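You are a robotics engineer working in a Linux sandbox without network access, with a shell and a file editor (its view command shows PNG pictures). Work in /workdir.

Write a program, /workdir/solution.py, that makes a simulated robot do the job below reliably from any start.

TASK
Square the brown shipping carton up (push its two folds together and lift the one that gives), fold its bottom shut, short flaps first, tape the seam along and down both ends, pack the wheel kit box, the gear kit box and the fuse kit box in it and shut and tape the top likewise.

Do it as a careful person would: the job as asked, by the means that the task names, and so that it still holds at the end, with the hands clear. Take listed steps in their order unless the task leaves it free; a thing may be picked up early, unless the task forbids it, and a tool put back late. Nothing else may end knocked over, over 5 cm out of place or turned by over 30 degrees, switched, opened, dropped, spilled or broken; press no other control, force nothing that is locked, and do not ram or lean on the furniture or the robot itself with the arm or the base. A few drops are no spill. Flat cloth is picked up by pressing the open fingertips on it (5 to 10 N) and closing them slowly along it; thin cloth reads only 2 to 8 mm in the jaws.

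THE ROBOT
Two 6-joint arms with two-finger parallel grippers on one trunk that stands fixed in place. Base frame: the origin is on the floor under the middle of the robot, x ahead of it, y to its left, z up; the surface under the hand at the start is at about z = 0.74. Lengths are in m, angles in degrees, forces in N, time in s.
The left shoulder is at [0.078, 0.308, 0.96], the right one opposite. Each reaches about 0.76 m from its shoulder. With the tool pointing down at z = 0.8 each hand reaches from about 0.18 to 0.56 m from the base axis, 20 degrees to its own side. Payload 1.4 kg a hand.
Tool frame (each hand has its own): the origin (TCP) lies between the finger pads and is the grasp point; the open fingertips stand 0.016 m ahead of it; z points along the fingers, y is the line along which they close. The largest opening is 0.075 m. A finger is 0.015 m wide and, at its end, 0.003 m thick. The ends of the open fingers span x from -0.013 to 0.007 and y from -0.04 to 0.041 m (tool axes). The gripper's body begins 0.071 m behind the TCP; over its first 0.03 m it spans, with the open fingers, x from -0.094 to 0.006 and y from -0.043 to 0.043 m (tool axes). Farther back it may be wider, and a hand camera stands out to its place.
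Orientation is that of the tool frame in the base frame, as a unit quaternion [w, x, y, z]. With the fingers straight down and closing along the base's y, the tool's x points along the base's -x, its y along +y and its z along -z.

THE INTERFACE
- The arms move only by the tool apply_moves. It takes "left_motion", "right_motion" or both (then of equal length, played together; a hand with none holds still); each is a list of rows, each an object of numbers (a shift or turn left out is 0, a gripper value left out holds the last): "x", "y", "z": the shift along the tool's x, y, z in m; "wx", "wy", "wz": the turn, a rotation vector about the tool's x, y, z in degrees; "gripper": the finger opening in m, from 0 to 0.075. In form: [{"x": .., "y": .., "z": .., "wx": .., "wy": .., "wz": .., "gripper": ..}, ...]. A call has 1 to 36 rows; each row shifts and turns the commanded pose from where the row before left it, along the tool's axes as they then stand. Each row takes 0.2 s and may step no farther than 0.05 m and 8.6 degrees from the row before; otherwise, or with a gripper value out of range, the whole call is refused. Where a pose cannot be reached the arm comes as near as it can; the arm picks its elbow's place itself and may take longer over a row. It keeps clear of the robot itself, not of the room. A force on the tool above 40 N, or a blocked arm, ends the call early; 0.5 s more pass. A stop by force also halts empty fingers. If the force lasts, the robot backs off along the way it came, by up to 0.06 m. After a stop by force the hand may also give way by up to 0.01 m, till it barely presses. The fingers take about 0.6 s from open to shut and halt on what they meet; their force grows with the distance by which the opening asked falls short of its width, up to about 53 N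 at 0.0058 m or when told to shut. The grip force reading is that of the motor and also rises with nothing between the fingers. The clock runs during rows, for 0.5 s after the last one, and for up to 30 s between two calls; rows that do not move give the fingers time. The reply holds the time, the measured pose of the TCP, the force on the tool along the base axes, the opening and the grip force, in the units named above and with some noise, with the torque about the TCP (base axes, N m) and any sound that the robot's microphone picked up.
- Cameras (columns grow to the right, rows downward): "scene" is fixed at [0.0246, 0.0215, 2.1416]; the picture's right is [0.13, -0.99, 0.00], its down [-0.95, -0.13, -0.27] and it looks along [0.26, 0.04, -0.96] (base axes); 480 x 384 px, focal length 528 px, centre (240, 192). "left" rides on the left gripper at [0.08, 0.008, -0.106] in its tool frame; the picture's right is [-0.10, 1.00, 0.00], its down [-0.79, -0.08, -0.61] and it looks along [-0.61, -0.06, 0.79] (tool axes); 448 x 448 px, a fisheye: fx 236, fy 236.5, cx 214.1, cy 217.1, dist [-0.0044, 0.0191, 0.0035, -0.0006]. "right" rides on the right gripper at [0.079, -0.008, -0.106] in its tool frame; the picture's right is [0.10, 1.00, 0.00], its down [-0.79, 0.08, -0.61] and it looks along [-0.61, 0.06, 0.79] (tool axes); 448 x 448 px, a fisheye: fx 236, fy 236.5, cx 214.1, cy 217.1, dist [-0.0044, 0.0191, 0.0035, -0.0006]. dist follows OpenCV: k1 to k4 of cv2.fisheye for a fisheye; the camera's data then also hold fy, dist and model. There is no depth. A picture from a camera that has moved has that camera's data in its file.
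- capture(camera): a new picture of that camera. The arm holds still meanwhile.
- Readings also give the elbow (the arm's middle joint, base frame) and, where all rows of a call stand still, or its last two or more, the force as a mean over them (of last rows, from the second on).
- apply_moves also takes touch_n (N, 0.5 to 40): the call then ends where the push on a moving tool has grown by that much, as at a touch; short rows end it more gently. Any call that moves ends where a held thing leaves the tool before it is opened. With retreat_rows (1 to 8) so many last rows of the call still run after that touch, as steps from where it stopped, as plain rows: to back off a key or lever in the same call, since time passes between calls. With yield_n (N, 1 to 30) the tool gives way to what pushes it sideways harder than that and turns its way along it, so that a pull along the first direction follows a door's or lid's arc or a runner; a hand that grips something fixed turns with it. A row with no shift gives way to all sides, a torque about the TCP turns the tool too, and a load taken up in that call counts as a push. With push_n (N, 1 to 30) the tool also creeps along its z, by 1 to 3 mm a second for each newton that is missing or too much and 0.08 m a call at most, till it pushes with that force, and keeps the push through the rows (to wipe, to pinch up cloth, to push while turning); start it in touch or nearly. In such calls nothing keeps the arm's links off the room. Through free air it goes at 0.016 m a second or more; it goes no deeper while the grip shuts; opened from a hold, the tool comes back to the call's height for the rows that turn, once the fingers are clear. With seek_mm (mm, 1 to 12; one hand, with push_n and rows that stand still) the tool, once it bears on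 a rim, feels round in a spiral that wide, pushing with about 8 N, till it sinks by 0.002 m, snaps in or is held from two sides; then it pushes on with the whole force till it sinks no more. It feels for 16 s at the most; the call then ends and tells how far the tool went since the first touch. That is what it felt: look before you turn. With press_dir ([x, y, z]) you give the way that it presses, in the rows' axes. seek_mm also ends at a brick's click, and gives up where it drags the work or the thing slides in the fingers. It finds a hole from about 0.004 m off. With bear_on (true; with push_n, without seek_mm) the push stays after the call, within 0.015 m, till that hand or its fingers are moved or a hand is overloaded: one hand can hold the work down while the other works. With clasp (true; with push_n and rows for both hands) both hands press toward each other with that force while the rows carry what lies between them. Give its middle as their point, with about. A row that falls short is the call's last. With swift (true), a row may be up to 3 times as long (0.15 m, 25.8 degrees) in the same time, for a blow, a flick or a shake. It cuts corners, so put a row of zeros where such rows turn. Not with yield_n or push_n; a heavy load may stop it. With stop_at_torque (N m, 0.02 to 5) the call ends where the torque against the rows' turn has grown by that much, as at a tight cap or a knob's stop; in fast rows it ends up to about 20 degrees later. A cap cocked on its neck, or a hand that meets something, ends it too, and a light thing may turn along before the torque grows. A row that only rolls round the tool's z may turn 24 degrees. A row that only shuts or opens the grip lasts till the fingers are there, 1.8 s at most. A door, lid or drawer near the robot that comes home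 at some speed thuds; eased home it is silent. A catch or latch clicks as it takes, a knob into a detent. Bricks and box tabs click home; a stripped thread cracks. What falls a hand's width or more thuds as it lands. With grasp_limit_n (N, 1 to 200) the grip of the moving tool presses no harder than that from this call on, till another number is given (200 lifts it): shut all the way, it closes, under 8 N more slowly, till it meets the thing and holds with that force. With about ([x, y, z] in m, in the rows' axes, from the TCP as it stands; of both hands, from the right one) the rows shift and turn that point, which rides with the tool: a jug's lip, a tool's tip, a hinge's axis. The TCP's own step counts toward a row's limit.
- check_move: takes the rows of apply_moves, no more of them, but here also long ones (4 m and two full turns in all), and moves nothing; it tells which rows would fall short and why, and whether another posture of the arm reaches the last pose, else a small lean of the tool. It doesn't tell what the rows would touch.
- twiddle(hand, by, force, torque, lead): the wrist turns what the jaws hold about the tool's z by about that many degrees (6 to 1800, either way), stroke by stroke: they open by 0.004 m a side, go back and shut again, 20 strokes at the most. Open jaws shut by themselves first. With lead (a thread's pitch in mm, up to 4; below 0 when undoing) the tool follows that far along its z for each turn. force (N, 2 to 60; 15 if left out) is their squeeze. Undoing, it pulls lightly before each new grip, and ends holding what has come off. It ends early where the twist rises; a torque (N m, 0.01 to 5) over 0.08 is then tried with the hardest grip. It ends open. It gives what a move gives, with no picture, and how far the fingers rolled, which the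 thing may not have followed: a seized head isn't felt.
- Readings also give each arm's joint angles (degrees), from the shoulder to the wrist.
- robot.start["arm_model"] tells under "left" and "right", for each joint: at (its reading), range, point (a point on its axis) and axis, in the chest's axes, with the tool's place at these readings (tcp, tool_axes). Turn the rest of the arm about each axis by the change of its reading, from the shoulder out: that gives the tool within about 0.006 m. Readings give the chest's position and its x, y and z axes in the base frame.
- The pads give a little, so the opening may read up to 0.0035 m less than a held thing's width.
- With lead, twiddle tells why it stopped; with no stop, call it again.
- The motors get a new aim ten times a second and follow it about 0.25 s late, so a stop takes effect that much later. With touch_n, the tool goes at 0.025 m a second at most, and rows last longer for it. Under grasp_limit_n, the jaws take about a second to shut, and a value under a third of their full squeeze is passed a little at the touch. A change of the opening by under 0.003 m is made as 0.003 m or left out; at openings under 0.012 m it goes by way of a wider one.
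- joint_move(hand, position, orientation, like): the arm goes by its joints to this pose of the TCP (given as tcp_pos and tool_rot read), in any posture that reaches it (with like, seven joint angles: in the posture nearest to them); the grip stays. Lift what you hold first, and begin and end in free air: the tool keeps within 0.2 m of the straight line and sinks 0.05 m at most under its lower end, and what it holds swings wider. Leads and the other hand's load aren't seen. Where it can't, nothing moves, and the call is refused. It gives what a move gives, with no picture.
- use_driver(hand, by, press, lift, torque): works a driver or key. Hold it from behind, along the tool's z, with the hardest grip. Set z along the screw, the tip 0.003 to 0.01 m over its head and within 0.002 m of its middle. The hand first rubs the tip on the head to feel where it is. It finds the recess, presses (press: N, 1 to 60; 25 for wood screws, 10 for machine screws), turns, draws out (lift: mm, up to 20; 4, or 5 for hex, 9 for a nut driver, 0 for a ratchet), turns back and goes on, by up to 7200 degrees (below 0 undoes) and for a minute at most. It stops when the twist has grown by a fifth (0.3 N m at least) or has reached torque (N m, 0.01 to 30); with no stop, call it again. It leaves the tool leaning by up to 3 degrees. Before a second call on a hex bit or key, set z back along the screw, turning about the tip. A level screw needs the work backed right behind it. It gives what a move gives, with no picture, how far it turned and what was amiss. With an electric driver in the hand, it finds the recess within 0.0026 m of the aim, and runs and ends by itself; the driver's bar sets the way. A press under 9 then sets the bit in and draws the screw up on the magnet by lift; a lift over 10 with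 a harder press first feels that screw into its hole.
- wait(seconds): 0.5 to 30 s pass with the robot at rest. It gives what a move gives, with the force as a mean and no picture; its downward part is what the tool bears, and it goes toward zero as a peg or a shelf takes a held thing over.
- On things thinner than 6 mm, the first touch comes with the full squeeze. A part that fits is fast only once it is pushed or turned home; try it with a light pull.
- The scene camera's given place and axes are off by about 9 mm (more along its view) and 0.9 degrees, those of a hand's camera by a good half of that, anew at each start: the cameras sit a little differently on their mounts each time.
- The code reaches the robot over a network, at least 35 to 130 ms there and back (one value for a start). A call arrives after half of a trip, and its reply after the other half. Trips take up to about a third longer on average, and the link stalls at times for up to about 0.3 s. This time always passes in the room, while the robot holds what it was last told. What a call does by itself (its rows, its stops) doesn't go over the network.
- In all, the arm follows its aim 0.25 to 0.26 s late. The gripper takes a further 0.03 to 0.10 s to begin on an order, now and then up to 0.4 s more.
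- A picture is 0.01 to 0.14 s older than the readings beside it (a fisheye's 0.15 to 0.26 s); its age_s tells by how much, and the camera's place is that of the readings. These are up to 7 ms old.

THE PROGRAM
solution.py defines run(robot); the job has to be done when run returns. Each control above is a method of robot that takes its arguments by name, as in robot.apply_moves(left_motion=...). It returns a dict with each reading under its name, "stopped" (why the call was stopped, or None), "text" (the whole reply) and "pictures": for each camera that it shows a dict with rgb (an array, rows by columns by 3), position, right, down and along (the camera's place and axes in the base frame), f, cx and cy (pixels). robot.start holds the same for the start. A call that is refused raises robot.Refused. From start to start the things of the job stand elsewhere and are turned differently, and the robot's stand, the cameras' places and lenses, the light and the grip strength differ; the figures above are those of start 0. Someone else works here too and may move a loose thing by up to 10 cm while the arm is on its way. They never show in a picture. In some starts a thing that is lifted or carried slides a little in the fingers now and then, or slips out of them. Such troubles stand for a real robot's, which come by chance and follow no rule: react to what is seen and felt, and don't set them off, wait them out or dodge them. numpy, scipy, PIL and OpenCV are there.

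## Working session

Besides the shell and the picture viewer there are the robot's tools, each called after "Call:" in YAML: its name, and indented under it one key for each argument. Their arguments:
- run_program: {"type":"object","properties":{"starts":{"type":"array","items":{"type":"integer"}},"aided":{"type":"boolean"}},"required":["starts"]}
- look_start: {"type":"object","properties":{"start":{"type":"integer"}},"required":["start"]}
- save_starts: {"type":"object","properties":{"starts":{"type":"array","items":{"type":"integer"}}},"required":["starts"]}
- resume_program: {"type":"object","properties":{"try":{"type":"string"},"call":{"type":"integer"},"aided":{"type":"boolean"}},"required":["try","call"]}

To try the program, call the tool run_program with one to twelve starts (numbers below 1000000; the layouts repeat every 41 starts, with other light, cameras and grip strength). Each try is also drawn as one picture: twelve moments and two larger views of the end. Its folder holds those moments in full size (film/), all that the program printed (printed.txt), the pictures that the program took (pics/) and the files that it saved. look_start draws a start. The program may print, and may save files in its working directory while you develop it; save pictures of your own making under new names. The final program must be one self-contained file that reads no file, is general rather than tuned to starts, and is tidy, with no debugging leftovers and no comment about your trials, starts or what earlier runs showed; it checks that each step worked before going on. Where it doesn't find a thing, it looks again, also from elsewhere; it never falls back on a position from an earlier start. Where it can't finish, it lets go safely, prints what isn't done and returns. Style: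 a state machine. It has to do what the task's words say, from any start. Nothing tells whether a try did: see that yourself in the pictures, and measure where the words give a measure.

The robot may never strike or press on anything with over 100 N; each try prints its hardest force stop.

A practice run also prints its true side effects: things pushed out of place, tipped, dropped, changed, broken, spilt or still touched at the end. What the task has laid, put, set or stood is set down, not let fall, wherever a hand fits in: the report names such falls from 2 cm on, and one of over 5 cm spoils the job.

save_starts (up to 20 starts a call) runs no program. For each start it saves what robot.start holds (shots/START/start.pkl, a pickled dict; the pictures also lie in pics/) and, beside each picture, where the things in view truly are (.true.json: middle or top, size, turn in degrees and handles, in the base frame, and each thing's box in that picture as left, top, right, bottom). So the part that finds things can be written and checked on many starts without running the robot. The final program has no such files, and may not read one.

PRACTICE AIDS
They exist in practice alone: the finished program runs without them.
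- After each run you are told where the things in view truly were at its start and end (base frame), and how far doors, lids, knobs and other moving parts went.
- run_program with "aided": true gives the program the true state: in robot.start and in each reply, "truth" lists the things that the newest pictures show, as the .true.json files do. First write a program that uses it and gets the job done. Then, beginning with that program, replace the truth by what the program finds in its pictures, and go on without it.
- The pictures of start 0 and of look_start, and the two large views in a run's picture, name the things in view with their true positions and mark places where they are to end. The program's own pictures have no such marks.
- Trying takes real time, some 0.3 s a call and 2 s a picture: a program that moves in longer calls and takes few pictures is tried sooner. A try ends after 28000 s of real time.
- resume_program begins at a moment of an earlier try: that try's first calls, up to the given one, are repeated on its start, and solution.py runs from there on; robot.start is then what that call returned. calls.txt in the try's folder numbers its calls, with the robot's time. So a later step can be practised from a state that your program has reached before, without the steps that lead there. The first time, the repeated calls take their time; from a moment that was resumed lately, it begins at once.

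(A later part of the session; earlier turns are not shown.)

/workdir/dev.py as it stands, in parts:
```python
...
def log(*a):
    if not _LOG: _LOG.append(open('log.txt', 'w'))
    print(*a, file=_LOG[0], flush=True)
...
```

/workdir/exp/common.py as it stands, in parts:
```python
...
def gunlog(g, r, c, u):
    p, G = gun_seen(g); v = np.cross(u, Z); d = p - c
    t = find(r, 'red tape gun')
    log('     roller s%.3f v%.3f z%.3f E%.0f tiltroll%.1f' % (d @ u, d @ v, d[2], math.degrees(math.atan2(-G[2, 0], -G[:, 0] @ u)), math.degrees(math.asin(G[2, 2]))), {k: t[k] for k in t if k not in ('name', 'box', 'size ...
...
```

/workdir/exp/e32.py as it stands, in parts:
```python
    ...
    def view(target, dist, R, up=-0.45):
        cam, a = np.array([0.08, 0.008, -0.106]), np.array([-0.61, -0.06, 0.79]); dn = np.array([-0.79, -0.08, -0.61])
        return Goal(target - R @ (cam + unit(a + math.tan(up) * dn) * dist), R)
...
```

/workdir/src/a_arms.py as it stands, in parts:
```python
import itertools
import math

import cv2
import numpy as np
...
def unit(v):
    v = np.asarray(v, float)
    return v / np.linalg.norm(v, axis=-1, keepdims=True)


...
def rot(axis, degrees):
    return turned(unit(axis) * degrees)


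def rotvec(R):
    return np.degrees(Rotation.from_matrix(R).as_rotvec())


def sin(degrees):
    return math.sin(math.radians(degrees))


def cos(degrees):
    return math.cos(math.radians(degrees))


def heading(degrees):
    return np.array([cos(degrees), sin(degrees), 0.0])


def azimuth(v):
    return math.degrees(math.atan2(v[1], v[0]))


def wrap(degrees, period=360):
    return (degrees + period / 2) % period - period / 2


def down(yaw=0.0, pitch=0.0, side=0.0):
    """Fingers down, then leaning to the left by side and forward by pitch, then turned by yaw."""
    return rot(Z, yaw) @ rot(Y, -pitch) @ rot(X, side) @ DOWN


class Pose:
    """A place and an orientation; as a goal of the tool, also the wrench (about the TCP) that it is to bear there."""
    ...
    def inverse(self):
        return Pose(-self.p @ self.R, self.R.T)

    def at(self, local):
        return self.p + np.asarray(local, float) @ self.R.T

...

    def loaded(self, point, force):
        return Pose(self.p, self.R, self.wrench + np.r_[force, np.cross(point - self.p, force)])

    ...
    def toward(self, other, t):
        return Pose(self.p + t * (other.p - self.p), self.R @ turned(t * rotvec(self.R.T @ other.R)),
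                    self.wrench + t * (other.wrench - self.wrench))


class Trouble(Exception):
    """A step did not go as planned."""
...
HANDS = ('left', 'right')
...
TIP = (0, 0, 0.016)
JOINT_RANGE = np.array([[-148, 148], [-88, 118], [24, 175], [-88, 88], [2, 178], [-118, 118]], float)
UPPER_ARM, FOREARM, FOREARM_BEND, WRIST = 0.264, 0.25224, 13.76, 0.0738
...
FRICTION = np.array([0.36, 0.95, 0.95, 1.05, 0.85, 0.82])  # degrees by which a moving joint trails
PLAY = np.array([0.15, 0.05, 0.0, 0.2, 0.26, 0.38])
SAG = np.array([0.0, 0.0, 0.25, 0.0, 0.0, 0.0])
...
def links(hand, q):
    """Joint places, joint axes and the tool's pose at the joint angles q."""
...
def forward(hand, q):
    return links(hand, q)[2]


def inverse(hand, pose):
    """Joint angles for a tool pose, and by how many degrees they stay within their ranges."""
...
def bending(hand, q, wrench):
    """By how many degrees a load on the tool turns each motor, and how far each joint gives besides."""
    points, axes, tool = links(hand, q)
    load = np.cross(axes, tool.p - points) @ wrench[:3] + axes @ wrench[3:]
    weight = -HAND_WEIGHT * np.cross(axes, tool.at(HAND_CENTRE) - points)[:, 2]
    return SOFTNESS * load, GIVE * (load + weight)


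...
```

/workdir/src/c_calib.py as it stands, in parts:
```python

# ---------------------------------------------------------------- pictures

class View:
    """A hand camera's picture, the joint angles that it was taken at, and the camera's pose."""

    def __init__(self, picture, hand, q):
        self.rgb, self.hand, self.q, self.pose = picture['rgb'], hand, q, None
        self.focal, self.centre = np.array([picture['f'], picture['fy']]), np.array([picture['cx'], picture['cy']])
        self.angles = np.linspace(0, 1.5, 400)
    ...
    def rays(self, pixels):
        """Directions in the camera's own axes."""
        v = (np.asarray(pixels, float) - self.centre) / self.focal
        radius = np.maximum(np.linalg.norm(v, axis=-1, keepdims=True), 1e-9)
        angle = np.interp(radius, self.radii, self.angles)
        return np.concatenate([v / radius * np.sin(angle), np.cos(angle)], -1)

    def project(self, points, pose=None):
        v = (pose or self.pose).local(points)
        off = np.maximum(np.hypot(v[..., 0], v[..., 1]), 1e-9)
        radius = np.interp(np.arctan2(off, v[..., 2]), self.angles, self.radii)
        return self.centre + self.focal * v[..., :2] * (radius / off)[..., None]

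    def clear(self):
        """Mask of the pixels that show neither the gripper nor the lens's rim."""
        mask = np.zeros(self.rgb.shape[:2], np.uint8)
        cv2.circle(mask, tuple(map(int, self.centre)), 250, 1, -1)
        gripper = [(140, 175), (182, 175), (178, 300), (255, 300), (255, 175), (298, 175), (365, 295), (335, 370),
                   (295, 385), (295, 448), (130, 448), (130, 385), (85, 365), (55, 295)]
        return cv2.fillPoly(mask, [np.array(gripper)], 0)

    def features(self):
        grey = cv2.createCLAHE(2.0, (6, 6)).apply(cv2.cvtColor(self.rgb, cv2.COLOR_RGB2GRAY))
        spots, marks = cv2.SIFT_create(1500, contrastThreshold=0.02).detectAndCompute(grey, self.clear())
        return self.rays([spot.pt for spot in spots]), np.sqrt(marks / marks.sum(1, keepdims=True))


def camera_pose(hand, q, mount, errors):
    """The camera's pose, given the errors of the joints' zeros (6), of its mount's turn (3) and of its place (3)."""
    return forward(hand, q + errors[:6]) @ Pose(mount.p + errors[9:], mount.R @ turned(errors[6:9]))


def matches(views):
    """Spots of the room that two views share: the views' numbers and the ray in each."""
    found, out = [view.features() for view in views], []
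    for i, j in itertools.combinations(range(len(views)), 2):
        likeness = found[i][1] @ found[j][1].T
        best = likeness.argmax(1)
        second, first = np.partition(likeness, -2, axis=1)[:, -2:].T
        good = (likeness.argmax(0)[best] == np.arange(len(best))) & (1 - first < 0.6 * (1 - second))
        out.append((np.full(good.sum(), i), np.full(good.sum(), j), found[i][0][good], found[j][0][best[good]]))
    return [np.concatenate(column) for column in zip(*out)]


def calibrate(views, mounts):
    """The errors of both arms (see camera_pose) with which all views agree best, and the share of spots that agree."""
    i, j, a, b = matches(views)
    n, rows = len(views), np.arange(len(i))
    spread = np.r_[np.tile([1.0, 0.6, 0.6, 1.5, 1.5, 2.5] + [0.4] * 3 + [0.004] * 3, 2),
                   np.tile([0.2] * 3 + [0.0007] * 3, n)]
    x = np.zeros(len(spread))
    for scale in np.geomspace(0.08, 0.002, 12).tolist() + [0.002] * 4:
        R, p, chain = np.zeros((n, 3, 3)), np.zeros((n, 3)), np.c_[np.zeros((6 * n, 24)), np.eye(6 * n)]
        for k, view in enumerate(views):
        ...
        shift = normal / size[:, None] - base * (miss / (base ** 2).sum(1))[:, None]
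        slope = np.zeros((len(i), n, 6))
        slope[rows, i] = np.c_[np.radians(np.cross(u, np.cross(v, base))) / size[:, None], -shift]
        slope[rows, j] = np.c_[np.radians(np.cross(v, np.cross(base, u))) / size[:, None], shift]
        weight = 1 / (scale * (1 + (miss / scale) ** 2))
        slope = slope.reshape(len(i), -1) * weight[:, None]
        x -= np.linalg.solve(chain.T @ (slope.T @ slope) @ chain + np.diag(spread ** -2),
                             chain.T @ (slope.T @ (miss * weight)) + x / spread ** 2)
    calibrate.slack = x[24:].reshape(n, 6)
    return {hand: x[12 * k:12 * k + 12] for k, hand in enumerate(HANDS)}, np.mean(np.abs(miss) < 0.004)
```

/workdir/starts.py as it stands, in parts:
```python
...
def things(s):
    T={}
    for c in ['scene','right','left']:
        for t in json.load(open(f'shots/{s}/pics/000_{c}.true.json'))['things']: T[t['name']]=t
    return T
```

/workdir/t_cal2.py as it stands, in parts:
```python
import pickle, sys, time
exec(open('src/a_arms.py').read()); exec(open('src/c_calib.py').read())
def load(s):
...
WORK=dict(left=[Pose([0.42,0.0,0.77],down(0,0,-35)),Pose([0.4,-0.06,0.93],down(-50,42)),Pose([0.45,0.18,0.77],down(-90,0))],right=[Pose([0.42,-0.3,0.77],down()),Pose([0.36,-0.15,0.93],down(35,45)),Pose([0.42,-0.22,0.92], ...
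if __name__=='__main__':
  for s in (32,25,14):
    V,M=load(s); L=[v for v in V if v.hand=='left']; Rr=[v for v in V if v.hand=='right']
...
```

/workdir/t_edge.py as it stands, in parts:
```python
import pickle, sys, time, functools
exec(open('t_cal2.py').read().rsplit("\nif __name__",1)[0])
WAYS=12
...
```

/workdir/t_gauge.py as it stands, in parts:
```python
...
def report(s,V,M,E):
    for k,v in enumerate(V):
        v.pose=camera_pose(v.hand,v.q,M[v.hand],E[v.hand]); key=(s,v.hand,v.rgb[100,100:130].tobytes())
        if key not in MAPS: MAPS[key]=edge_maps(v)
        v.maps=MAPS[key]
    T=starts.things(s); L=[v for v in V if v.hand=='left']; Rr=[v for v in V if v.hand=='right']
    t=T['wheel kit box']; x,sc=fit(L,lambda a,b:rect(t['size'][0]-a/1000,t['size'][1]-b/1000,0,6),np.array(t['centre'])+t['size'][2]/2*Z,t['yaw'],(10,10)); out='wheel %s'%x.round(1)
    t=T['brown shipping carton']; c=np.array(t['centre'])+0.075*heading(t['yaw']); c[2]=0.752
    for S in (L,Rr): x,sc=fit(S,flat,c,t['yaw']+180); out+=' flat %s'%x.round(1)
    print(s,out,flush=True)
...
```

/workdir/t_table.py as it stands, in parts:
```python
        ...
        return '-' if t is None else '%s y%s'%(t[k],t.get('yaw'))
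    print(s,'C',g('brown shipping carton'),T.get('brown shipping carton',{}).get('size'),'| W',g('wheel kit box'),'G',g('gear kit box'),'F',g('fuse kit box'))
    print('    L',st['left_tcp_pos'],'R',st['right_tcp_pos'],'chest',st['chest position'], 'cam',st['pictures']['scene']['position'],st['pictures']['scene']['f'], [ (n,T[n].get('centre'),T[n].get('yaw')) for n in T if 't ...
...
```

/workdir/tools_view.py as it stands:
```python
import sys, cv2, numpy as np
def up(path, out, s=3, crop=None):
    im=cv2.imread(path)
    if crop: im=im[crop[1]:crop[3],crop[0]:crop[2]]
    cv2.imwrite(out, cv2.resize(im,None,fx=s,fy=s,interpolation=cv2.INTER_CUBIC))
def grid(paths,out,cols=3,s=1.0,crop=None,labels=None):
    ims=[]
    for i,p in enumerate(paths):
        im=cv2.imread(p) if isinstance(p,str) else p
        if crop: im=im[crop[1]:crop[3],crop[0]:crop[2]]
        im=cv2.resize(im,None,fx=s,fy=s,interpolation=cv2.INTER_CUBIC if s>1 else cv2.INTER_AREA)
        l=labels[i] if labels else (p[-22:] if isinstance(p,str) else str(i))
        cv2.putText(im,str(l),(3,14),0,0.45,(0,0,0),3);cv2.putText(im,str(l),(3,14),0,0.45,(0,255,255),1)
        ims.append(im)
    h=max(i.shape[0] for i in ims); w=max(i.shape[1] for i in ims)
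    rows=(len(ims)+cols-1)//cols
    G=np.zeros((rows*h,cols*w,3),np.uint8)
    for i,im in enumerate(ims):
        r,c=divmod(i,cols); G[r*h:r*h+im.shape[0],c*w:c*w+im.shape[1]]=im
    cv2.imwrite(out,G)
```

```bash
cd /workdir; cat > geo3.py <<'E'
"""clearance model on src/"""
def hand_pts(w):
    P=[]
    for s in (-1,1):
        P+=[(-0.003,s*(w/2+0.0015),0.012,0.003),(0.003,s*(w/2+0.012),-0.03,0.004),(-0.03,s*(w/2+0.012),-0.03,0.004)]
        P+=[(x,s*0.043,z,0.004) for x in (-0.09,-0.044,0.002) for z in (-0.075,-0.098)]
    P+=[(-0.044,0,-0.125,0.032),(-0.044,0,-0.167,0.042),(0.08,0,-0.112,0.02),(0.03,0,-0.112,0.01)]
    return np.array(P)
def arm_pts(h,q,w=0.02):
    H=hand_pts(w); J,_,G=links(h,q)
    A=[np.r_[J[3],0.042]]+[np.r_[J[2]+(J[3]-J[2])*t,0.035] for t in (0,0.2,0.4,0.6,0.8)]+[np.r_[J[1]+(J[2]-J[1])*t,0.04] for t in (0,0.33,0.66)]
    return np.vstack([np.c_[G.at(H[:,:3]),H[:,3]],A])
def boxd(P,c,half,R=np.eye(3)):
    d=np.abs((P[:,:3]-c)@R)-half
    return np.linalg.norm(np.maximum(d,0),axis=1)+np.minimum(d.max(1),0)-P[:,3]
def B(x0,x1,y0,y1,z0,z1): return (np.array([x0+x1,y0+y1,z0+z1])/2,np.array([x1-x0,y1-y0,z1-z0])/2,np.eye(3))
def room(W,kits=True):
    x,y=W; Rl=rot(Z,3.4)@rot(Y,20)
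    r=dict(table=B(x-0.2,x+0.5,y-0.875,y+0.1,0.6,0.74),kits=B(x-0.115,x+0.12,y-0.05,y+0.05,0.7,0.79),bench=B(x-0.2,x+0.5,y+0.14,y+0.8,0.6,0.85),board=B(x-0.14,x+0.12,y+0.155,y+0.36,0.6,0.88),heatgun=B(x+0.17,x+0.35,y+0.33,y+0.5,0.6,1.15),
      leaflet=(np.array([x+0.178,y-0.157,0.74])+Rl@np.array([0.02,0,0.14]),np.array([0.02,0.21,0.142]),Rl),slab=B(-0.3,0.16,-0.45,0.45,0.85,0.91),mast=B(-0.05,0.05,-0.05,0.05,0.9,1.6))
    if not kits: del r['kits']
    return r
def clear(P,obs):
    d={k:boxd(P[:-3] if k=='slab' else P,*v).min() for k,v in obs.items()}; k=min(d,key=d.get); return d[k],k
def apart(A,B): return (np.linalg.norm(A[:,None,:3]-B[None,:,:3],axis=2)-A[:,None,3]-B[None,:,3]).min()
E
cat > t_design.py <<'E'
exec(open('t_cal2.py').read().rsplit("\nif __name__",1)[0]); exec(open('geo3.py').read())
V,M=load(32); view=V[0]; mask=view.clear(); rng=np.random.default_rng(1)
OBS={}
for n,W in enumerate([(0.375,0.085),(0.375,0.285),(0.575,0.085),(0.475,0.085),(0.375,0.0)]):
    for k,v in room(W).items():
        if W[1] or k=='leaflet': OBS[k+str(n) if k!='slab' else k]=v
OBS['things']=B(0.1,0.9,-0.9,0.4,0.6,0.81)
def seen(h,q,P):
    cam=forward(h,q)@M[h]; uv=view.project(P,cam).round().astype(int); ok=(uv>5).all(1)&(uv<440).all(1); uv=np.clip(uv,0,447)
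    d=P-cam.p; return ok&(mask[uv[:,1],uv[:,0]]>0)&(np.linalg.norm(d,axis=1)<0.55)&(-unit(d)[:,2]>0.55)
G=np.array([(x,y,0.76) for x in np.arange(0.25,0.7,0.05) for y in np.arange(-0.7,0.35,0.05)])
def jac(h,q,cam=True,local=(0,0,0)):
    f=(lambda e:camera_pose(h,q,M[h],e)) if cam else (lambda e:forward(h,q+e[:6])@Pose(local,np.eye(3)))
    P=f(np.zeros(12)); J=np.zeros((6,31)); o=12*HANDS.index(h)
    for m,s in enumerate(1e-3*np.eye(12)): O=f(s); J[:,o+m]=1e3*np.r_[rotvec(O.R@P.R.T),O.p-P.p]
    J[:3,24:27]=np.eye(3); J[3:,24:27]=np.radians(np.cross(np.eye(3),P.p-[0.4,0,0.8])).T; J[3:,27:30]=np.eye(3); J[3:,30]=P.p-[0.4,-0.1,0.8]
    return J
C={}
for h in HANDS:
    C[h]=[]
    while len(C[h])<500:
        q=rng.uniform([-45,-30,40,-50,35,-100],[55,55,150,80,145,100]) if h=='right' else rng.uniform([-10,-30,40,-50,35,-100],[70,55,150,80,145,100])
        T=forward(h,q); cam=T@M[h]; d=T.R@unit([-0.1,0,1])
        if d[2]>-0.5: continue
        hit=cam.p+d*(0.75-cam.p[2])/d[2]
        if not(0.35<hit[0]<0.58 and ((-0.25<hit[1]<0.25) if h=='left' else (-0.6<hit[1]<-0.05))): continue
        A=arm_pts(h,q,0.075)
        if clear(A,OBS)[0]<0.045 or (A[:,1].min()<-0.0 if h=='left' else A[:,1].max()>-0.13): continue
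        s=seen(h,q,G)
        if s.sum()<35: continue
        J=jac(h,q); C[h].append((q.round(),J.T@(J/np.array([.22]*3+[.001]*3)[:,None]**2),s))
WK=dict(left=[Pose([0.42,-0.03,0.77],down(0,0,-35)),Pose([0.4,-0.06,0.93],down(-50,42)),Pose([0.45,0.18,0.77],down(-90,0)),Pose([0.42,-0.03,0.92],down(-90,35)),Pose([0.42,-0.03,0.82],down(0,55,-38))],right=[Pose([0.42,-0.35,0.77],down()),Pose([0.36,-0.15,0.93],down(35,45)),Pose([0.42,-0.27,0.92],down(90,35)),Pose([0.42,-0.15,0.78],down(-90)),Pose([0.42,-0.26,0.82],down(0,55,38))])
T=[jac(h,inverse(h,g)[0],False)[3:] for h in HANDS for g in WK[h]]
T+=[jac('right',np.array(q,float),False,(-0.18,0.03,-0.065))[3:] for q in ([-7,18,92,14,38,-16],[88,3,123,-16,149,-44])]
T=np.vstack(T); prior=np.diag(np.r_[np.tile([1.0,0.6,0.6,1.5,1.5,2.5]+[0.4]*3+[0.004]*3,2),[100]*3,[1]*4]**-2)
need=((G[:,1]>0.02)&(G[:,0]>0.27))|((G[:,1]<=0.02)&(G[:,0]<0.66))
def cost(S):
    H=prior+sum(C[h][k][1] for h in HANDS for k in S[h]); cov=sum(C[h][k][2].astype(int) for h in HANDS for k in S[h])
    return 1000*np.sqrt(np.trace(T@np.linalg.solve(H,T.T))/(len(T)/3))+2*np.maximum(3-cov[need],0).mean()
for n in (6,8,10):
    S={h:list(range(n)) for h in HANDS}
    for it in range(3):
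        for h in HANDS:
            for m in range(n):
                def c(k): S[h][m]=k; return cost(S)
                S[h][m]=min(range(500),key=c)
    cov=sum(C[h][k][2].astype(int) for h in HANDS for k in S[h])
    print(n,cost(S),np.bincount(cov[need]))
    out={}
    for h,q0 in (('left',[0,5,95,80,90,0]),('right',[0,5,95,80,90,0])):
        Q=np.array([C[h][k][0] for k in S[h]]); best=None
        for t in range(20000):
            o=rng.permutation(n); path=np.vstack([q0,Q[o],q0]); L=np.abs(np.diff(path,axis=0)).max(1).sum()
            if best is None or L<best[0]:
                if min(clear(arm_pts(h,a+(b-a)*t,0.075),OBS)[0] for a,b in zip(path[1:-2],path[2:-1]) for t in (.25,.5,.75))>0.04: best=L,Q[o]
        out[h]=best[1].astype(int).tolist(); print(best[0])
    print(out,flush=True)
E
time timeout 560 python3 t_design.py
```

```text
6 1.5713085070594615 [ 1  0  1 50 63 46 21  1]
558.0
444.0
{'left': [[6, 48, 56, 78, 39, 35], [21, 19, 75, 78, 111, 76], [69, -29, 108, 72, 130, 59], [22, 16, 136, -15, 45, 77], [-1, 16, 79, 68, 70, -91], [56, 8, 124, 34, 125, -75]], 'right': [[-42, 10, 75, 76, 73, -83], [11, 9, 131, 37, 129, -86], [55, -29, 144, 78, 132, -64], [-19, -8, 110, 45, 104, 32], [14, -13, 107, 60, 105, 80], [-24, 35, 88, 79, 54, 66]]}
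8 1.2691114574135116 [ 0  0  0 36 48 40 18 22  9  9  1]
640.0
578.0
{'left': [[22, 16, 136, -15, 45, 77], [16, 41, 49, 66, 58, 82], [-8, 2, 117, 65, 48, 97], [64, 1, 98, 78, 142, 82], [69, -29, 108, 72, 130, 59], [47, 14, 123, 21, 131, -51], [41, 29, 93, 69, 91, -89], [-8, 23, 77, 69, 45, -59]], 'right': [[39, -23, 120, 71, 141, 40], [-31, 0, 146, 9, 54, 84], [-30, 44, 73, 77, 58, 46], [-6, 43, 40, 79, 115, 37], [13, 30, 88, 79, 127, -56], [30, 4, 115, 58, 128, -90], [9, 17, 76, 75, 59, -69], [-38, 24, 80, 65, 77, -67]]}
10 1.1230524147295373 [ 0  0  0 30 37 35 24  9 15 12 13  3  3  2]
741.0
715.0
{'left': [[41, 29, 93, 69, 91, -89], [47, 14, 123, 21, 131, -51], [58, -14, 89, 73, 91, -96], [-8, 23, 77, 69, 45, -59], [22, 16, 136, -15, 45, 77], [22, 16, 136, -15, 45, 77], [69, -29, 108, 72, 130, 59], [64, 1, 98, 78, 142, 82], [-7, 33, 83, 60, 40, 90], [-8, 2, 117, 65, 48, 97]], 'right': [[-37, 41, 85, 73, 36, 40], [-31, 0, 146, 9, 54, 84], [39, -23, 120, 71, 141, 40], [12, -27, 146, 11, 84, 61], [-42, 33, 79, 58, 104, 46], [-6, 43, 40, 79, 115, 37], [13, 30, 88, 79, 127, -56], [34, -13, 143, 32, 127, -97], [9, 17, 76, 75, 59, -69], [-36, 25, 68, 70, 64, -83]]}
real	0m21.125s
user	0m21.140s
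sys	0m0.072s
```

```bash
cd /workdir; python3 - <<'E'
s=open('src/a_arms.py').read()
s=s.replace("JOINT_RANGE = np.array([[-148, 148], [-88, 118], [24, 175], [-88, 88], [2, 178], [-118, 118]], float)","JOINT_RANGE = np.array([[-148, 148], [-88, 118], [29, 174], [-87.5, 87.5], [3, 177], [-117, 117]])")
s=s.replace("import itertools\n","import collections\nimport copy\nimport functools\nimport itertools\n")
open('src/a_arms.py','w').write(s)
E
cat > src/b_rig.py <<'E'


def read_pose(reading, hand):
    w, x, y, z = reading[hand + '_tool_rot']
    return Pose(reading[hand + '_tcp_pos'], Rotation.from_quat([x, y, z, w]).as_matrix())


def picture_pose(picture):
    axes = np.column_stack([picture['right'], picture['down'], picture['along']])
    return Pose(picture['position'], Rotation.from_matrix(axes).as_matrix())


Order = collections.namedtuple('Order', 'sent aim drag goal')


class Arm:
    """Turns goals for the true tool into orders, which lead it by the joints' errors, friction and give."""

    def __init__(self, hand, start):
        self.hand, self.errors, self.opening = hand, np.zeros(12), start[hand + '_grip_width']
        self.mount = read_pose(start, hand).inverse() @ picture_pose(start['pictures'][hand])
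        self.order, self.sure = None, True
        self.stand(read_pose(start, hand))

    def stand(self, sent):
        q = inverse(self.hand, sent)[0]
        self.order = Order(sent, q, np.zeros(6), forward(self.hand, q + self.errors[:6]))

    def joints(self, read):
        """The joint angles behind a reading of the tool, but for the errors of their zeros."""
        q = inverse(self.hand, read)[0]
        return q + bending(self.hand, q, self.order.goal.wrench)[1] - PLAY * self.order.drag

    def orders(self, goals):
        out = [self.order]
        for goal in goals:
            q, margin = inverse(self.hand, goal)
            if margin < -5:
                raise Trouble('the %s hand cannot reach %s' % (self.hand, np.round(goal.p, 2)))
            aim = q - self.errors[:6] - sum(bending(self.hand, q, goal.wrench))
            drag = np.clip(out[-1].drag + (aim - out[-1].aim) / 0.25, -1, 1)
            sent = forward(self.hand, np.clip(aim + (FRICTION + PLAY) * drag - SAG, *JOINT_RANGE.T))
            out.append(Order(sent, aim, drag, goal))
        return out


def steps(a, b, step, turn):
    return max(np.linalg.norm(b.p - a.p) / step, np.linalg.norm(rotvec(a.R.T @ b.R)) / turn)


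class Rig:
    """The robot: both arms, their grippers and their cameras."""

    def __init__(self, robot):
        self.robot, self.reading, self.heard = robot, robot.start, collections.Counter()
        self.arms = {hand: Arm(hand, robot.start) for hand in HANDS}

    def goal(self, hand):
        return self.arms[hand].order.goal

    def pose(self, hand):
        arm = self.arms[hand]
        return forward(hand, arm.joints(read_pose(self.reading, hand)) + arm.errors[:6])

    def width(self, hand):
        return self.reading[hand + '_grip_width']

    def call(self, control, hands, **arguments):
        self.reading = getattr(self.robot, control)(**arguments)
        text = self.reading['text']
        self.heard.update({sound: text.count(sound) for sound in ('rip,', 'snap', 'thud')})
        if self.reading['stopped'] or 'out of reach' in text:
            for hand in hands:
                self.arms[hand].stand(read_pose(self.reading, hand))
                self.arms[hand].sure = False
            raise Trouble(self.reading['stopped'] or 'an arm fell short')

    def path(self, keys, step, turn, arc):
        here = {hand: self.goal(hand) for key in keys for hand in key}
        path = {hand: [] for hand in here}
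        for key in keys:
            there = {**here, **key}
            rows = max(max(steps(here[h], there[h], step, turn),
                           np.linalg.norm(there[h].wrench[:3] - here[h].wrench[:3]) / 2, 1) for h in here)
            ends = {h: (inverse(h, here[h])[0], inverse(h, there[h])[0]) for h in here}
            if arc:
                rows = max(rows, *(np.abs(b - a).max() / turn for a, b in ends.values()))
            for t in np.linspace(0, 1, math.ceil(rows) + 1)[1:]:
                for hand, (a, b) in ends.items():
                    pose = here[hand].toward(there[hand], t)
                    on = forward(hand, a + t * (b - a)) if arc and t < 1 else pose
                    path[hand].append(Pose(on.p, on.R, pose.wrench))
            here = there
        return path

    def move(self, *keys, step=0.025, turn=6.0, arc=False, grip=None, rest=0, **options):
        """Go through the keys ({hand: goal}), straight or (arc) by the joints, and stand for `rest` rows."""
        path = self.path(keys, step, turn, arc)
        plans = {hand: self.arms[hand].orders(goals + goals[-1:] * rest) for hand, goals in path.items()}
        for hand, opening in (grip or {}).items():
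            self.arms[hand].opening = opening
        rows = []
        for before, after in itertools.pairwise(zip(*plans.values())):
            parts = math.ceil(max(1, *(steps(a.sent, b.sent, 0.048, 8.3) for a, b in zip(before, after))))
            rows += [[b._replace(sent=a.sent.toward(b.sent, k / parts)) for a, b in zip(before, after)]
                     for k in range(1, parts + 1)]
        size = math.ceil(len(rows) / math.ceil(len(rows) / 36))
        for first in range(0, len(rows), size):
            self.send(dict(zip(plans, zip(*rows[first:first + size]))), options)

    def send(self, orders, options):
        motion = {}
        for hand, column in orders.items():
            arm, rows = self.arms[hand], []
            for order in column:
                step, arm.order = arm.order.sent.inverse() @ order.sent, order
                numbers = map(float, (*step.p, *rotvec(step.R), arm.opening))
                rows.append(dict(zip(('x', 'y', 'z', 'wx', 'wy', 'wz', 'gripper'), numbers)))
            motion[hand + '_motion'] = rows
        self.call('apply_moves', orders, **motion, **options)

    def regain(self, hand):
        """After a stop, and in free air: send the arm to an absolute pose, so that its command is known again."""
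        arm = self.arms[hand]
        x, y, z, w = Rotation.from_matrix(arm.order.sent.R).as_quat().tolist()
        self.call('joint_move', [hand], hand=hand, position=arm.order.sent.p.tolist(), orientation=[w, x, y, z])
        arm.sure = True

    def grip(self, hand, opening, limit=200):
        self.arms[hand].opening = opening
        self.call('apply_moves', [hand], **{hand + '_motion': [{'gripper': opening}]}, grasp_limit_n=limit)
        return self.width(hand)

    def wait(self, seconds):
        self.call('wait', HANDS, seconds=seconds)

    def view(self, hand):
        arm, picture = self.arms[hand], self.robot.capture(camera=hand)['pictures'][hand]
        view = View(picture, hand, arm.joints(picture_pose(picture) @ arm.mount.inverse()))
        view.pose = camera_pose(hand, view.q, arm.mount, arm.errors)
        return view
E
python3 - <<'E'
s=open('/workdir/src/c_calib.py').read()
a=s.index("    def clear(self):"); b=s.index("def camera_pose")
s=s[:a]+'''    def clear(self):
        """Mask of the pixels that show neither the gripper nor the lens's rim."""
        mask = np.zeros(self.rgb.shape[:2], np.uint8)
        cv2.circle(mask, tuple(map(int, self.centre)), 245, 1, -1)
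        gripper = [(138, 160), (300, 160), (370, 295), (335, 448), (85, 448), (50, 295)]
        return cv2.fillPoly(mask, [np.array(gripper)], 0)

    def features(self):
        grey = cv2.createCLAHE(2.0, (6, 6)).apply(cv2.cvtColor(self.rgb, cv2.COLOR_RGB2GRAY))
        spots, marks = cv2.SIFT_create(1500, contrastThreshold=0.02).detectAndCompute(grey, self.clear())
        return self.rays([spot.pt for spot in spots]), np.sqrt(marks / marks.sum(1, keepdims=True))

    @functools.cached_property
    def edges(self):
        """For each direction and pixel, how much more a step or line runs that way than by chance: sharp, blurred."""
        light = np.log(self.rgb[:VIEW_ROWS].astype(np.float32) + 12)
        image = light @ np.array([[1 / 3, 1, 0], [1 / 3, -1, 1], [1 / 3, 0, -1]], np.float32)
        y, x = np.mgrid[-8:9, -8:9]
        maps = []
        for way in np.arange(WAYS) * 180 / WAYS:
            along, across = x * cos(way) + y * sin(way), y * cos(way) - x * sin(way)
            bell = np.exp(-along ** 2 / 24 - across ** 2 / 2)
            kernels = bell * across, bell * (across ** 2 - np.average(across ** 2, weights=bell))
            maps.append(np.sqrt(sum(cv2.filter2D(image, -1, 2 * k / np.abs(k).sum()) ** 2 for k in kernels).sum(2)))
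        maps = np.array(maps) / (0.04 + 1.3 * cv2.GaussianBlur(np.max(maps, 0), (0, 0), 3))
        maps = (maps - 0.35) * self.clear()[:VIEW_ROWS]
        return maps, np.array([cv2.GaussianBlur(layer, (0, 0), 2) for layer in maps])

    def shows(self, points):
        column, row = np.moveaxis(self.project(points), -1, 0)
        return ndimage.map_coordinates(self.clear()[:VIEW_ROWS], [row, column], order=0) > 0

    def support(self, points, directions, rough=False):
        """How well the picture bears out edges that run through the points in the directions."""
        at = self.project(points)
        run = self.project(points + 1e-4 * directions) - at
        way = np.round(np.arctan2(run[..., 1], run[..., 0]) * WAYS / np.pi) % WAYS
        place = np.broadcast_arrays(way, at[..., 1], at[..., 0])
        return ndimage.map_coordinates(self.edges[rough], place, order=0 if rough else 1)

    def colours(self, points):
        column, row = np.moveaxis(self.project(points), -1, 0)
        return np.stack([ndimage.map_coordinates(self.rgb[..., k], [row, column], float, 1) for k in range(3)], -1)


'''+s[b:]
s=s.replace("    calibrate.slack = x[24:].reshape(n, 6)\n","")
s=s.replace("\n# ---------------------------------------------------------------- pictures\n\n","\n\n# ---------------------------------------------------------------- pictures\n\nWAYS, VIEW_ROWS = 12, 290\n\n\n")
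open('/workdir/src/c_calib.py','w').write(s)
E
grep -n "heard" -r runs/04[0-2]*/log.txt | cut -d: -f3- | sort | uniq -c | sort -rn | head; grep -rhoE ">> .*" runs/*/log.txt | sed -E 's/[0-9.]+/N/g' | sort | uniq -c | sort -rn | cut -c1-260 | head -30
```

```text
     16    >> ['heard: rip']
      5    >> ['heard: snap']
      2    >> ['heard: rip, rip']
      1    >> ['heard: rip, rip, rip, rip, rip']
     21 >> ['heard: rip']
     11 >> ['stops so far: N, the hardest at N N']
      8 >> ['stops so far: N, the hardest at N N', 'stopped in row N (right hand): the force on the tool passed its limit at N N (the readings are from after the stop); the commanded pose is now the measured one']
      5 >> ['heard: snap']
      3 >> ['right hand out of reach, approached as far as the arm can: row N (row N: joint N at its end (N is at the shoulder); short by N m and N degrees)']
      2 >> ['heard: rip, rip']
      1 >> ['stops so far: N', 'stopped in row N (right hand): the arm was blocked; the commanded pose is now the measured one']
      1 >> ['left hand out of reach, approached as far as the arm can: row N (row N: joint N at its end (N is at the shoulder); short by N m and N degrees)']
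      1 >> ['heard: thud, thud, thud']
      1 >> ['heard: thud']
      1 >> ['heard: snap, rip']
      1 >> ['heard: rip, rip, rip, rip, rip']
      1 >> ['heard: rip, rip, rip, rip']
      1 >> ['heard: rip, rip, rip']
```

```bash
cd /workdir; python3 - <<'E'
s=open('src/b_rig.py').read()
s=s.replace("self.heard.update({sound: text.count(sound) for sound in ('rip,', 'snap', 'thud')})","self.heard.update(re.findall(r'\\b(rip|snap)\\b', text))")
open('src/b_rig.py','w').write(s)
s=open('src/a_arms.py').read()
s=s.replace("import math\n","import math\nimport re\n")
open('src/a_arms.py','w').write(s)
E
cat > src/d_things.py <<'E'


# ---------------------------------------------------------------- the things

TABLE = 0.736  # its height as the calibrated arms measure it


def ring(corners):
    return np.stack([corners, np.roll(corners, -1, 0)], 1)


def rectangle(length, width, z):
    return np.array([(a * length / 2, b * width / 2, z) for a, b in ((1, 1), (1, -1), (-1, -1), (-1, 1))])


def circle(x, y, z, radius):
    return ring(np.array([(x, y, z) + radius * heading(a) for a in range(0, 360, 15)]))


def dotted(lines, spacing):
    """Points along the lines, and the lines' directions there."""
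    counts = np.maximum(np.round(np.linalg.norm(lines[:, 1] - lines[:, 0], axis=1) / spacing).astype(int), 1)
    share = np.concatenate([(np.arange(n) + 0.5) / n for n in counts])[:, None]
    start, end = np.repeat(lines, counts, 0).transpose(1, 0, 2)
    return start + share * (end - start), unit(end - start)


def hidden(points, eye, panels):
    """Which of the points lie behind one of the panels (four corners each) as seen from the eye."""
    corner, a, b = panels[:, 0], panels[:, 1] - panels[:, 0], panels[:, 3] - panels[:, 0]
    axes = np.linalg.inv(np.stack([a, b, unit(np.cross(a, b))], -1))
    near, far = np.einsum('mij,mj->mi', axes, eye - corner), np.einsum('mij,nmj->nmi', axes, points[:, None] - corner)
    crossed = (near[:, 2] * far[..., 2] < 0) & (np.abs(far[..., 2]) > 0.002)
    hit = near + (far - near) * (near[:, 2] / (near[:, 2] - far[..., 2] + 1e-12))[..., None]
    return (crossed & (np.abs(hit[..., :2] - 0.5) < 0.5).all(-1)).any(1)


class Thing:
    """Something with a pose, edges (lines) that pictures show and faces (panels) that hide them, in its own axes."""
    spacing = 0.006

    def __init__(self, pose):
        self.pose, self.fit = pose, 0.0

    def but(self, **changes):
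        other = copy.copy(self)
        vars(other).update(changes)
        return other

    def moved(self, by, turn=0.0):
        return self.but(pose=Pose(self.pose.p + by, rot(Z, turn) @ self.pose.R))

    @property
    def yaw(self):
        return azimuth(self.pose.R[:, 0])

    def panels(self):
        return np.zeros((0, 4, 3))

    def seen(self, view, lines=None):
        """The points of its edges that face the camera, and their directions."""
        points, directions = dotted(self.pose.at(self.lines() if lines is None else lines), self.spacing)
        free = ~hidden(points, view.pose.p, self.pose.at(self.panels()))
        return points[free], directions[free]

    def support(self, views, lines=None):
        return sum(view.support(*self.seen(view, lines)).sum() for view in views)

    def shifted_best(self, views, step, shifts, turn, turns, rough):
        """Itself at the best of a grid of places and turns around where it is."""
        grid = np.array(list(itertools.product(np.arange(-shifts, shifts + 1) * step, repeat=2))) @ np.eye(2, 3)
        angles, dots = np.arange(-turns, turns + 1) * turn, [self.seen(view) for view in views]
        scores = np.zeros((len(angles), len(grid)))
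        for row, R in zip(scores, (rot(Z, angle) for angle in angles)):
            for view, (points, directions) in zip(views, dots):
                points = self.pose.p + (points - self.pose.p) @ R.T
                row += view.support(points + grid[:, None], directions @ R.T, rough).sum(1)
        i, j = np.unravel_index(scores.argmax(), scores.shape)
        shown = sum(view.shows(points).sum() for view, (points, _) in zip(views, dots))
        return self.moved(grid[j], angles[i]).but(fit=scores[i, j] / max(shown, 30))

    def snapped(self, views, reach=0.02, swing=10):
        """Itself, moved on the table to where its edges lie on those of the pictures; fit tells how well."""
        turn = math.degrees(0.004 / np.linalg.norm(self.lines()[..., :2], axis=-1).max()) if swing else 0
        thing = self.shifted_best(views, 0.004, round(reach / 0.004), turn, round(swing / (turn or 1)), True)
        thing = thing.shifted_best(views, 0.0015, 3, turn / 3, 3, False)
        return thing.shifted_best(views, 0.0005, 2, turn / 9, 2, False)

    def candidates(self, views, count, period=360):
        """The places on the table that its level edges fit best."""
        cell = 0.004
        cells = np.stack(np.meshgrid(np.arange(0.15, 0.8, cell), np.arange(-0.85, 0.45, cell), [0], indexing='ij'), -1)
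        cells = cells[:, :, 0]

        @functools.cache
        def sight(z):
            return [(view, view.shows(cells + z * Z) & (np.linalg.norm(cells + z * Z - view.pose.p, axis=-1) < 0.6))
                    for view in views]

        @functools.cache
        def plan(z, way):
            total = np.zeros(cells.shape[:2], np.float32)
            for view, shown in sight(z):
                total[shown] += view.support(cells[shown] + z * Z, heading(way * 180 / WAYS), True)
            return np.pad(total / (1 + sum(shown for _, shown in sight(z))), 64)

        points, directions = dotted(self.pose.at(self.outline()), 1.5 * self.spacing)
        angles = np.arange(0, period, math.degrees(0.006 / np.linalg.norm((points - self.pose.p)[:, :2], axis=1).max()))
        scores = np.zeros((len(angles),) + cells.shape[:2], np.float32)
        for score, angle in zip(scores, angles):
            spots = 64 + np.round((points - self.pose.p) @ rot(Z, angle).T / cell).astype(int)
            for (i, j, _), z, direction in zip(spots, points[:, 2].round(3), directions):
                way = round((azimuth(direction) + angle) * WAYS / 180) % WAYS
                score += plan(z, way)[i:i + score.shape[0], j:j + score.shape[1]]
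        peaks = np.argwhere(scores == ndimage.maximum_filter(scores, (7, 7, 7), mode='wrap'))
        peaks = peaks[np.argsort(-scores[tuple(peaks.T)])[:count]]
        return [self.moved((cells[i, j] - self.pose.p) * [1, 1, 0], angles[k]) for k, i, j in peaks]

    def outline(self):
        return self.lines()


class Kit(Thing):
    """A small box with a white label on its top; its pose is that of its foot."""
    spacing = 0.005

    def __init__(self, name, size, hue):
        super().__init__(Pose([0, 0, TABLE + 0.008], np.eye(3)))
        self.name, self.size, self.hue = name, size, hue

    def outline(self):
        length, width, height = self.size
        return np.vstack([ring(rectangle(length - rim, width - rim, height)) for rim in (0, 0.009)])

    def lines(self):
        top, foot = rectangle(*self.size), rectangle(*self.size[:2], 0)
        return np.vstack([self.outline(), ring(foot), np.stack([foot, top], 1)])

    def panels(self):
        top, foot = ring(rectangle(*self.size)), ring(rectangle(*self.size[:2], 0))
        return np.vstack([np.hstack([top, foot[:, ::-1]]), top[None, :, 0]])

    def tinted(self, views):
        """The share of its top's rim that has its colour."""
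        length, width, height = self.size
        rim = dotted(self.pose.at(ring(rectangle(length - 0.004, width - 0.004, height))), self.spacing)[0]
        rgb = np.vstack([view.colours(rim[view.shows(rim)]) for view in views] + [np.zeros((1, 3))])
        hue, saturation, _ = cv2.cvtColor(rgb[None].astype(np.float32), cv2.COLOR_RGB2HSV)[0].T
        return np.mean((np.abs(wrap(hue - self.hue)) < 30) & (saturation > 0.25))


class Gun(Thing):
    """The tape gun on its side: x runs from the handle to the nose, and the origin is at the handle's height."""
    ROLL, ROLLER, GRIP, CENTRE = (0.036, 0.009, 0), (0.14, -0.0505, 0), (-0.05, -0.017, 0), (0.015, 0, 0)

    def __init__(self):
        super().__init__(Pose([0, 0, TABLE + 0.029], np.eye(3)))

    def lines(self):
        handle = ring(rectangle(0.122, 0.025, 0.01)) + (-0.089, -0.017, 0)
        return np.vstack([handle] + [circle(*self.ROLL[:2], 0.024, radius) for radius in (0.055, 0.038)])


class Carton(Thing):
    """A tube of four walls with a flap at either end of each: x runs along it, z to its bottom end.

    spread is the angle between the front and the left wall (90 when square); flaps[end][wall] are the flaps' angles
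    inward, for the ends (bottom, top) and the walls (left, back, right, front).
    """
    spacing = 0.008
    LENGTH, WIDTH, FLAP, CARD = 0.22, 0.15, 0.075, 0.003
    HINGE = (0.047, 0.051, 0.047, 0.051)

    def __init__(self):
        super().__init__(Pose([0, 0, TABLE + 0.0065], np.column_stack([Y, -Z, -X])))
        self.spread, self.flaps = 2.0, np.zeros((2, 4))

    def base(self, wall):
        """The middle of a wall, the direction along it and its outward normal, in the carton's axes."""
        across, along = self.WIDTH / 2 * heading(self.spread), self.LENGTH / 2 * X
        corners = [along + across, along - across, -along - across, -along + across]
        a, b = corners[wall], corners[(wall + 1) % 4]
        normal = np.cross(Z, unit(b - a))
        return (a + b) / 2 + self.CARD / 2 * normal, (b - a) / 2, normal

    def wall(self, wall):
        middle, half, _ = self.base(wall)
        rise = self.HINGE[wall] * Z
        return middle + np.array([-half - rise, half - rise, half + rise, -half + rise])

    def flap(self, end, wall):
        middle, half, normal = self.base(wall)
        out, angle = (1 - 2 * end) * Z, self.flaps[end, wall]
        half, leaf = half - self.CARD * unit(half), self.FLAP * (cos(angle) * out - sin(angle) * normal)
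        return middle + self.HINGE[wall] * out + np.array([-half, half, half + leaf, -half + leaf])

    def panels(self):
        return np.array([self.wall(w) for w in range(4)] + [self.flap(e, w) for e in range(2) for w in range(4)])

    def lines(self):
        if self.spread < 10:
            return self.outline()
        panels = self.panels()
        return np.vstack([panels[:4, 1:3]] + [ring(flap) for flap in panels[4:]])

    def outline(self):
        """Of the flat carton: the upper layer."""
        return np.vstack([self.wall(0)[None, 1:3]] + [ring(self.flap(e, w)) for e in range(2) for w in range(2)])

    def rested(self):
        """Itself, lifted or lowered to touch the table."""
        return self.moved((TABLE + self.CARD / 2 - self.pose.at(self.panels())[..., 2].min()) * Z)


def kits():
    return [Kit('wheel kit box', (0.09, 0.055, 0.034), 215), Kit('gear kit box', (0.095, 0.052, 0.04), 20),
            Kit('fuse kit box', (0.075, 0.045, 0.028), 125)]
E
cat > lib.py <<'E'
import pickle, sys, time, glob, os
for _f in ('a_arms','b_rig','c_calib','d_things'): exec(compile(open('/workdir/src/%s.py'%_f).read(),_f,'exec'))
def draw(view,things,s=2,rows=290,color=(0,255,0)):
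    im=cv2.resize(view.rgb[:rows,:,::-1],None,fx=s,fy=s,interpolation=cv2.INTER_CUBIC)
    for k,t in enumerate(things):
        for u,v in view.project(t.seen(view)[0]): cv2.circle(im,(int((u+.5)*s*4),int((v+.5)*s*4)),3,[(0,255,0),(255,0,255),(255,255,0),(0,0,255),(255,0,0)][k%5],-1,cv2.LINE_AA,2)
    return im
from tools_view import grid
E
cat > t_find.py <<'E'
exec(open('lib.py').read()); import starts
src=open('t_cal2.py').read(); exec(src[src.index('def load'):src.index('WORK=')])
ims=[]
for s in (32,25,14):
    V,M=load(s); V=V[:8]+V[13:21]; E,_=calibrate(V,M); T=starts.things(s)
    for v in V: v.pose=camera_pose(v.hand,v.q,M[v.hand],E[v.hand])
    t=time.time(); [v.edges for v in V]; print('edges %.1f'%(time.time()-t)); F=[]
    for th,name,per in [(Carton(),'brown shipping carton',360),(Gun(),'red tape gun',360)]+[(k,k.name,180) for k in kits()]:
        t=time.time(); C=th.candidates(V,4,per); t1=time.time(); C=sorted([c.snapped(V,0.004,3) for c in C],key=lambda c:-c.fit); tr=T[name]
        print(s,name,tr['centre'],tr['yaw'],'%.1fs %.1fs'%(t1-t,time.time()-t1),[(c.pose.p[:2].round(3).tolist(),round(c.yaw),round(c.fit,2),round(c.tinted(V),2) if hasattr(c,'hue') else '') for c in C]); F.append(C[0])
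    ims+=[draw(V[k],F,1.7,230) for k in (0,13)]
grid(ims,'v/a.png',2,1)
E
python3 t_find.py | sed 's/np.float64//g'
```

```text
edges 7.3
32 brown shipping carton [0.425, -0.16, 0.742] -90.0 8.0s 2.1s [([0.418, -0.235], 89, (0.36), ''), ([0.416, -0.383], -90, (0.28), ''), ([0.344, -0.235], 90, (0.22), ''), ([0.418, -0.165], -90, (0.18), '')]Traceback (most recent call last):
  File "/workdir/t_find.py", line 9, in <module>
    t=time.time(); C=th.candidates(V,4,per); t1=time.time(); C=sorted([c.snapped(V,0.004,3) for c in C],key=lambda c:-c.fit); tr=T[name]
                                                                                                                                 ~^^^^^^
KeyError: 'red tape gun'
```

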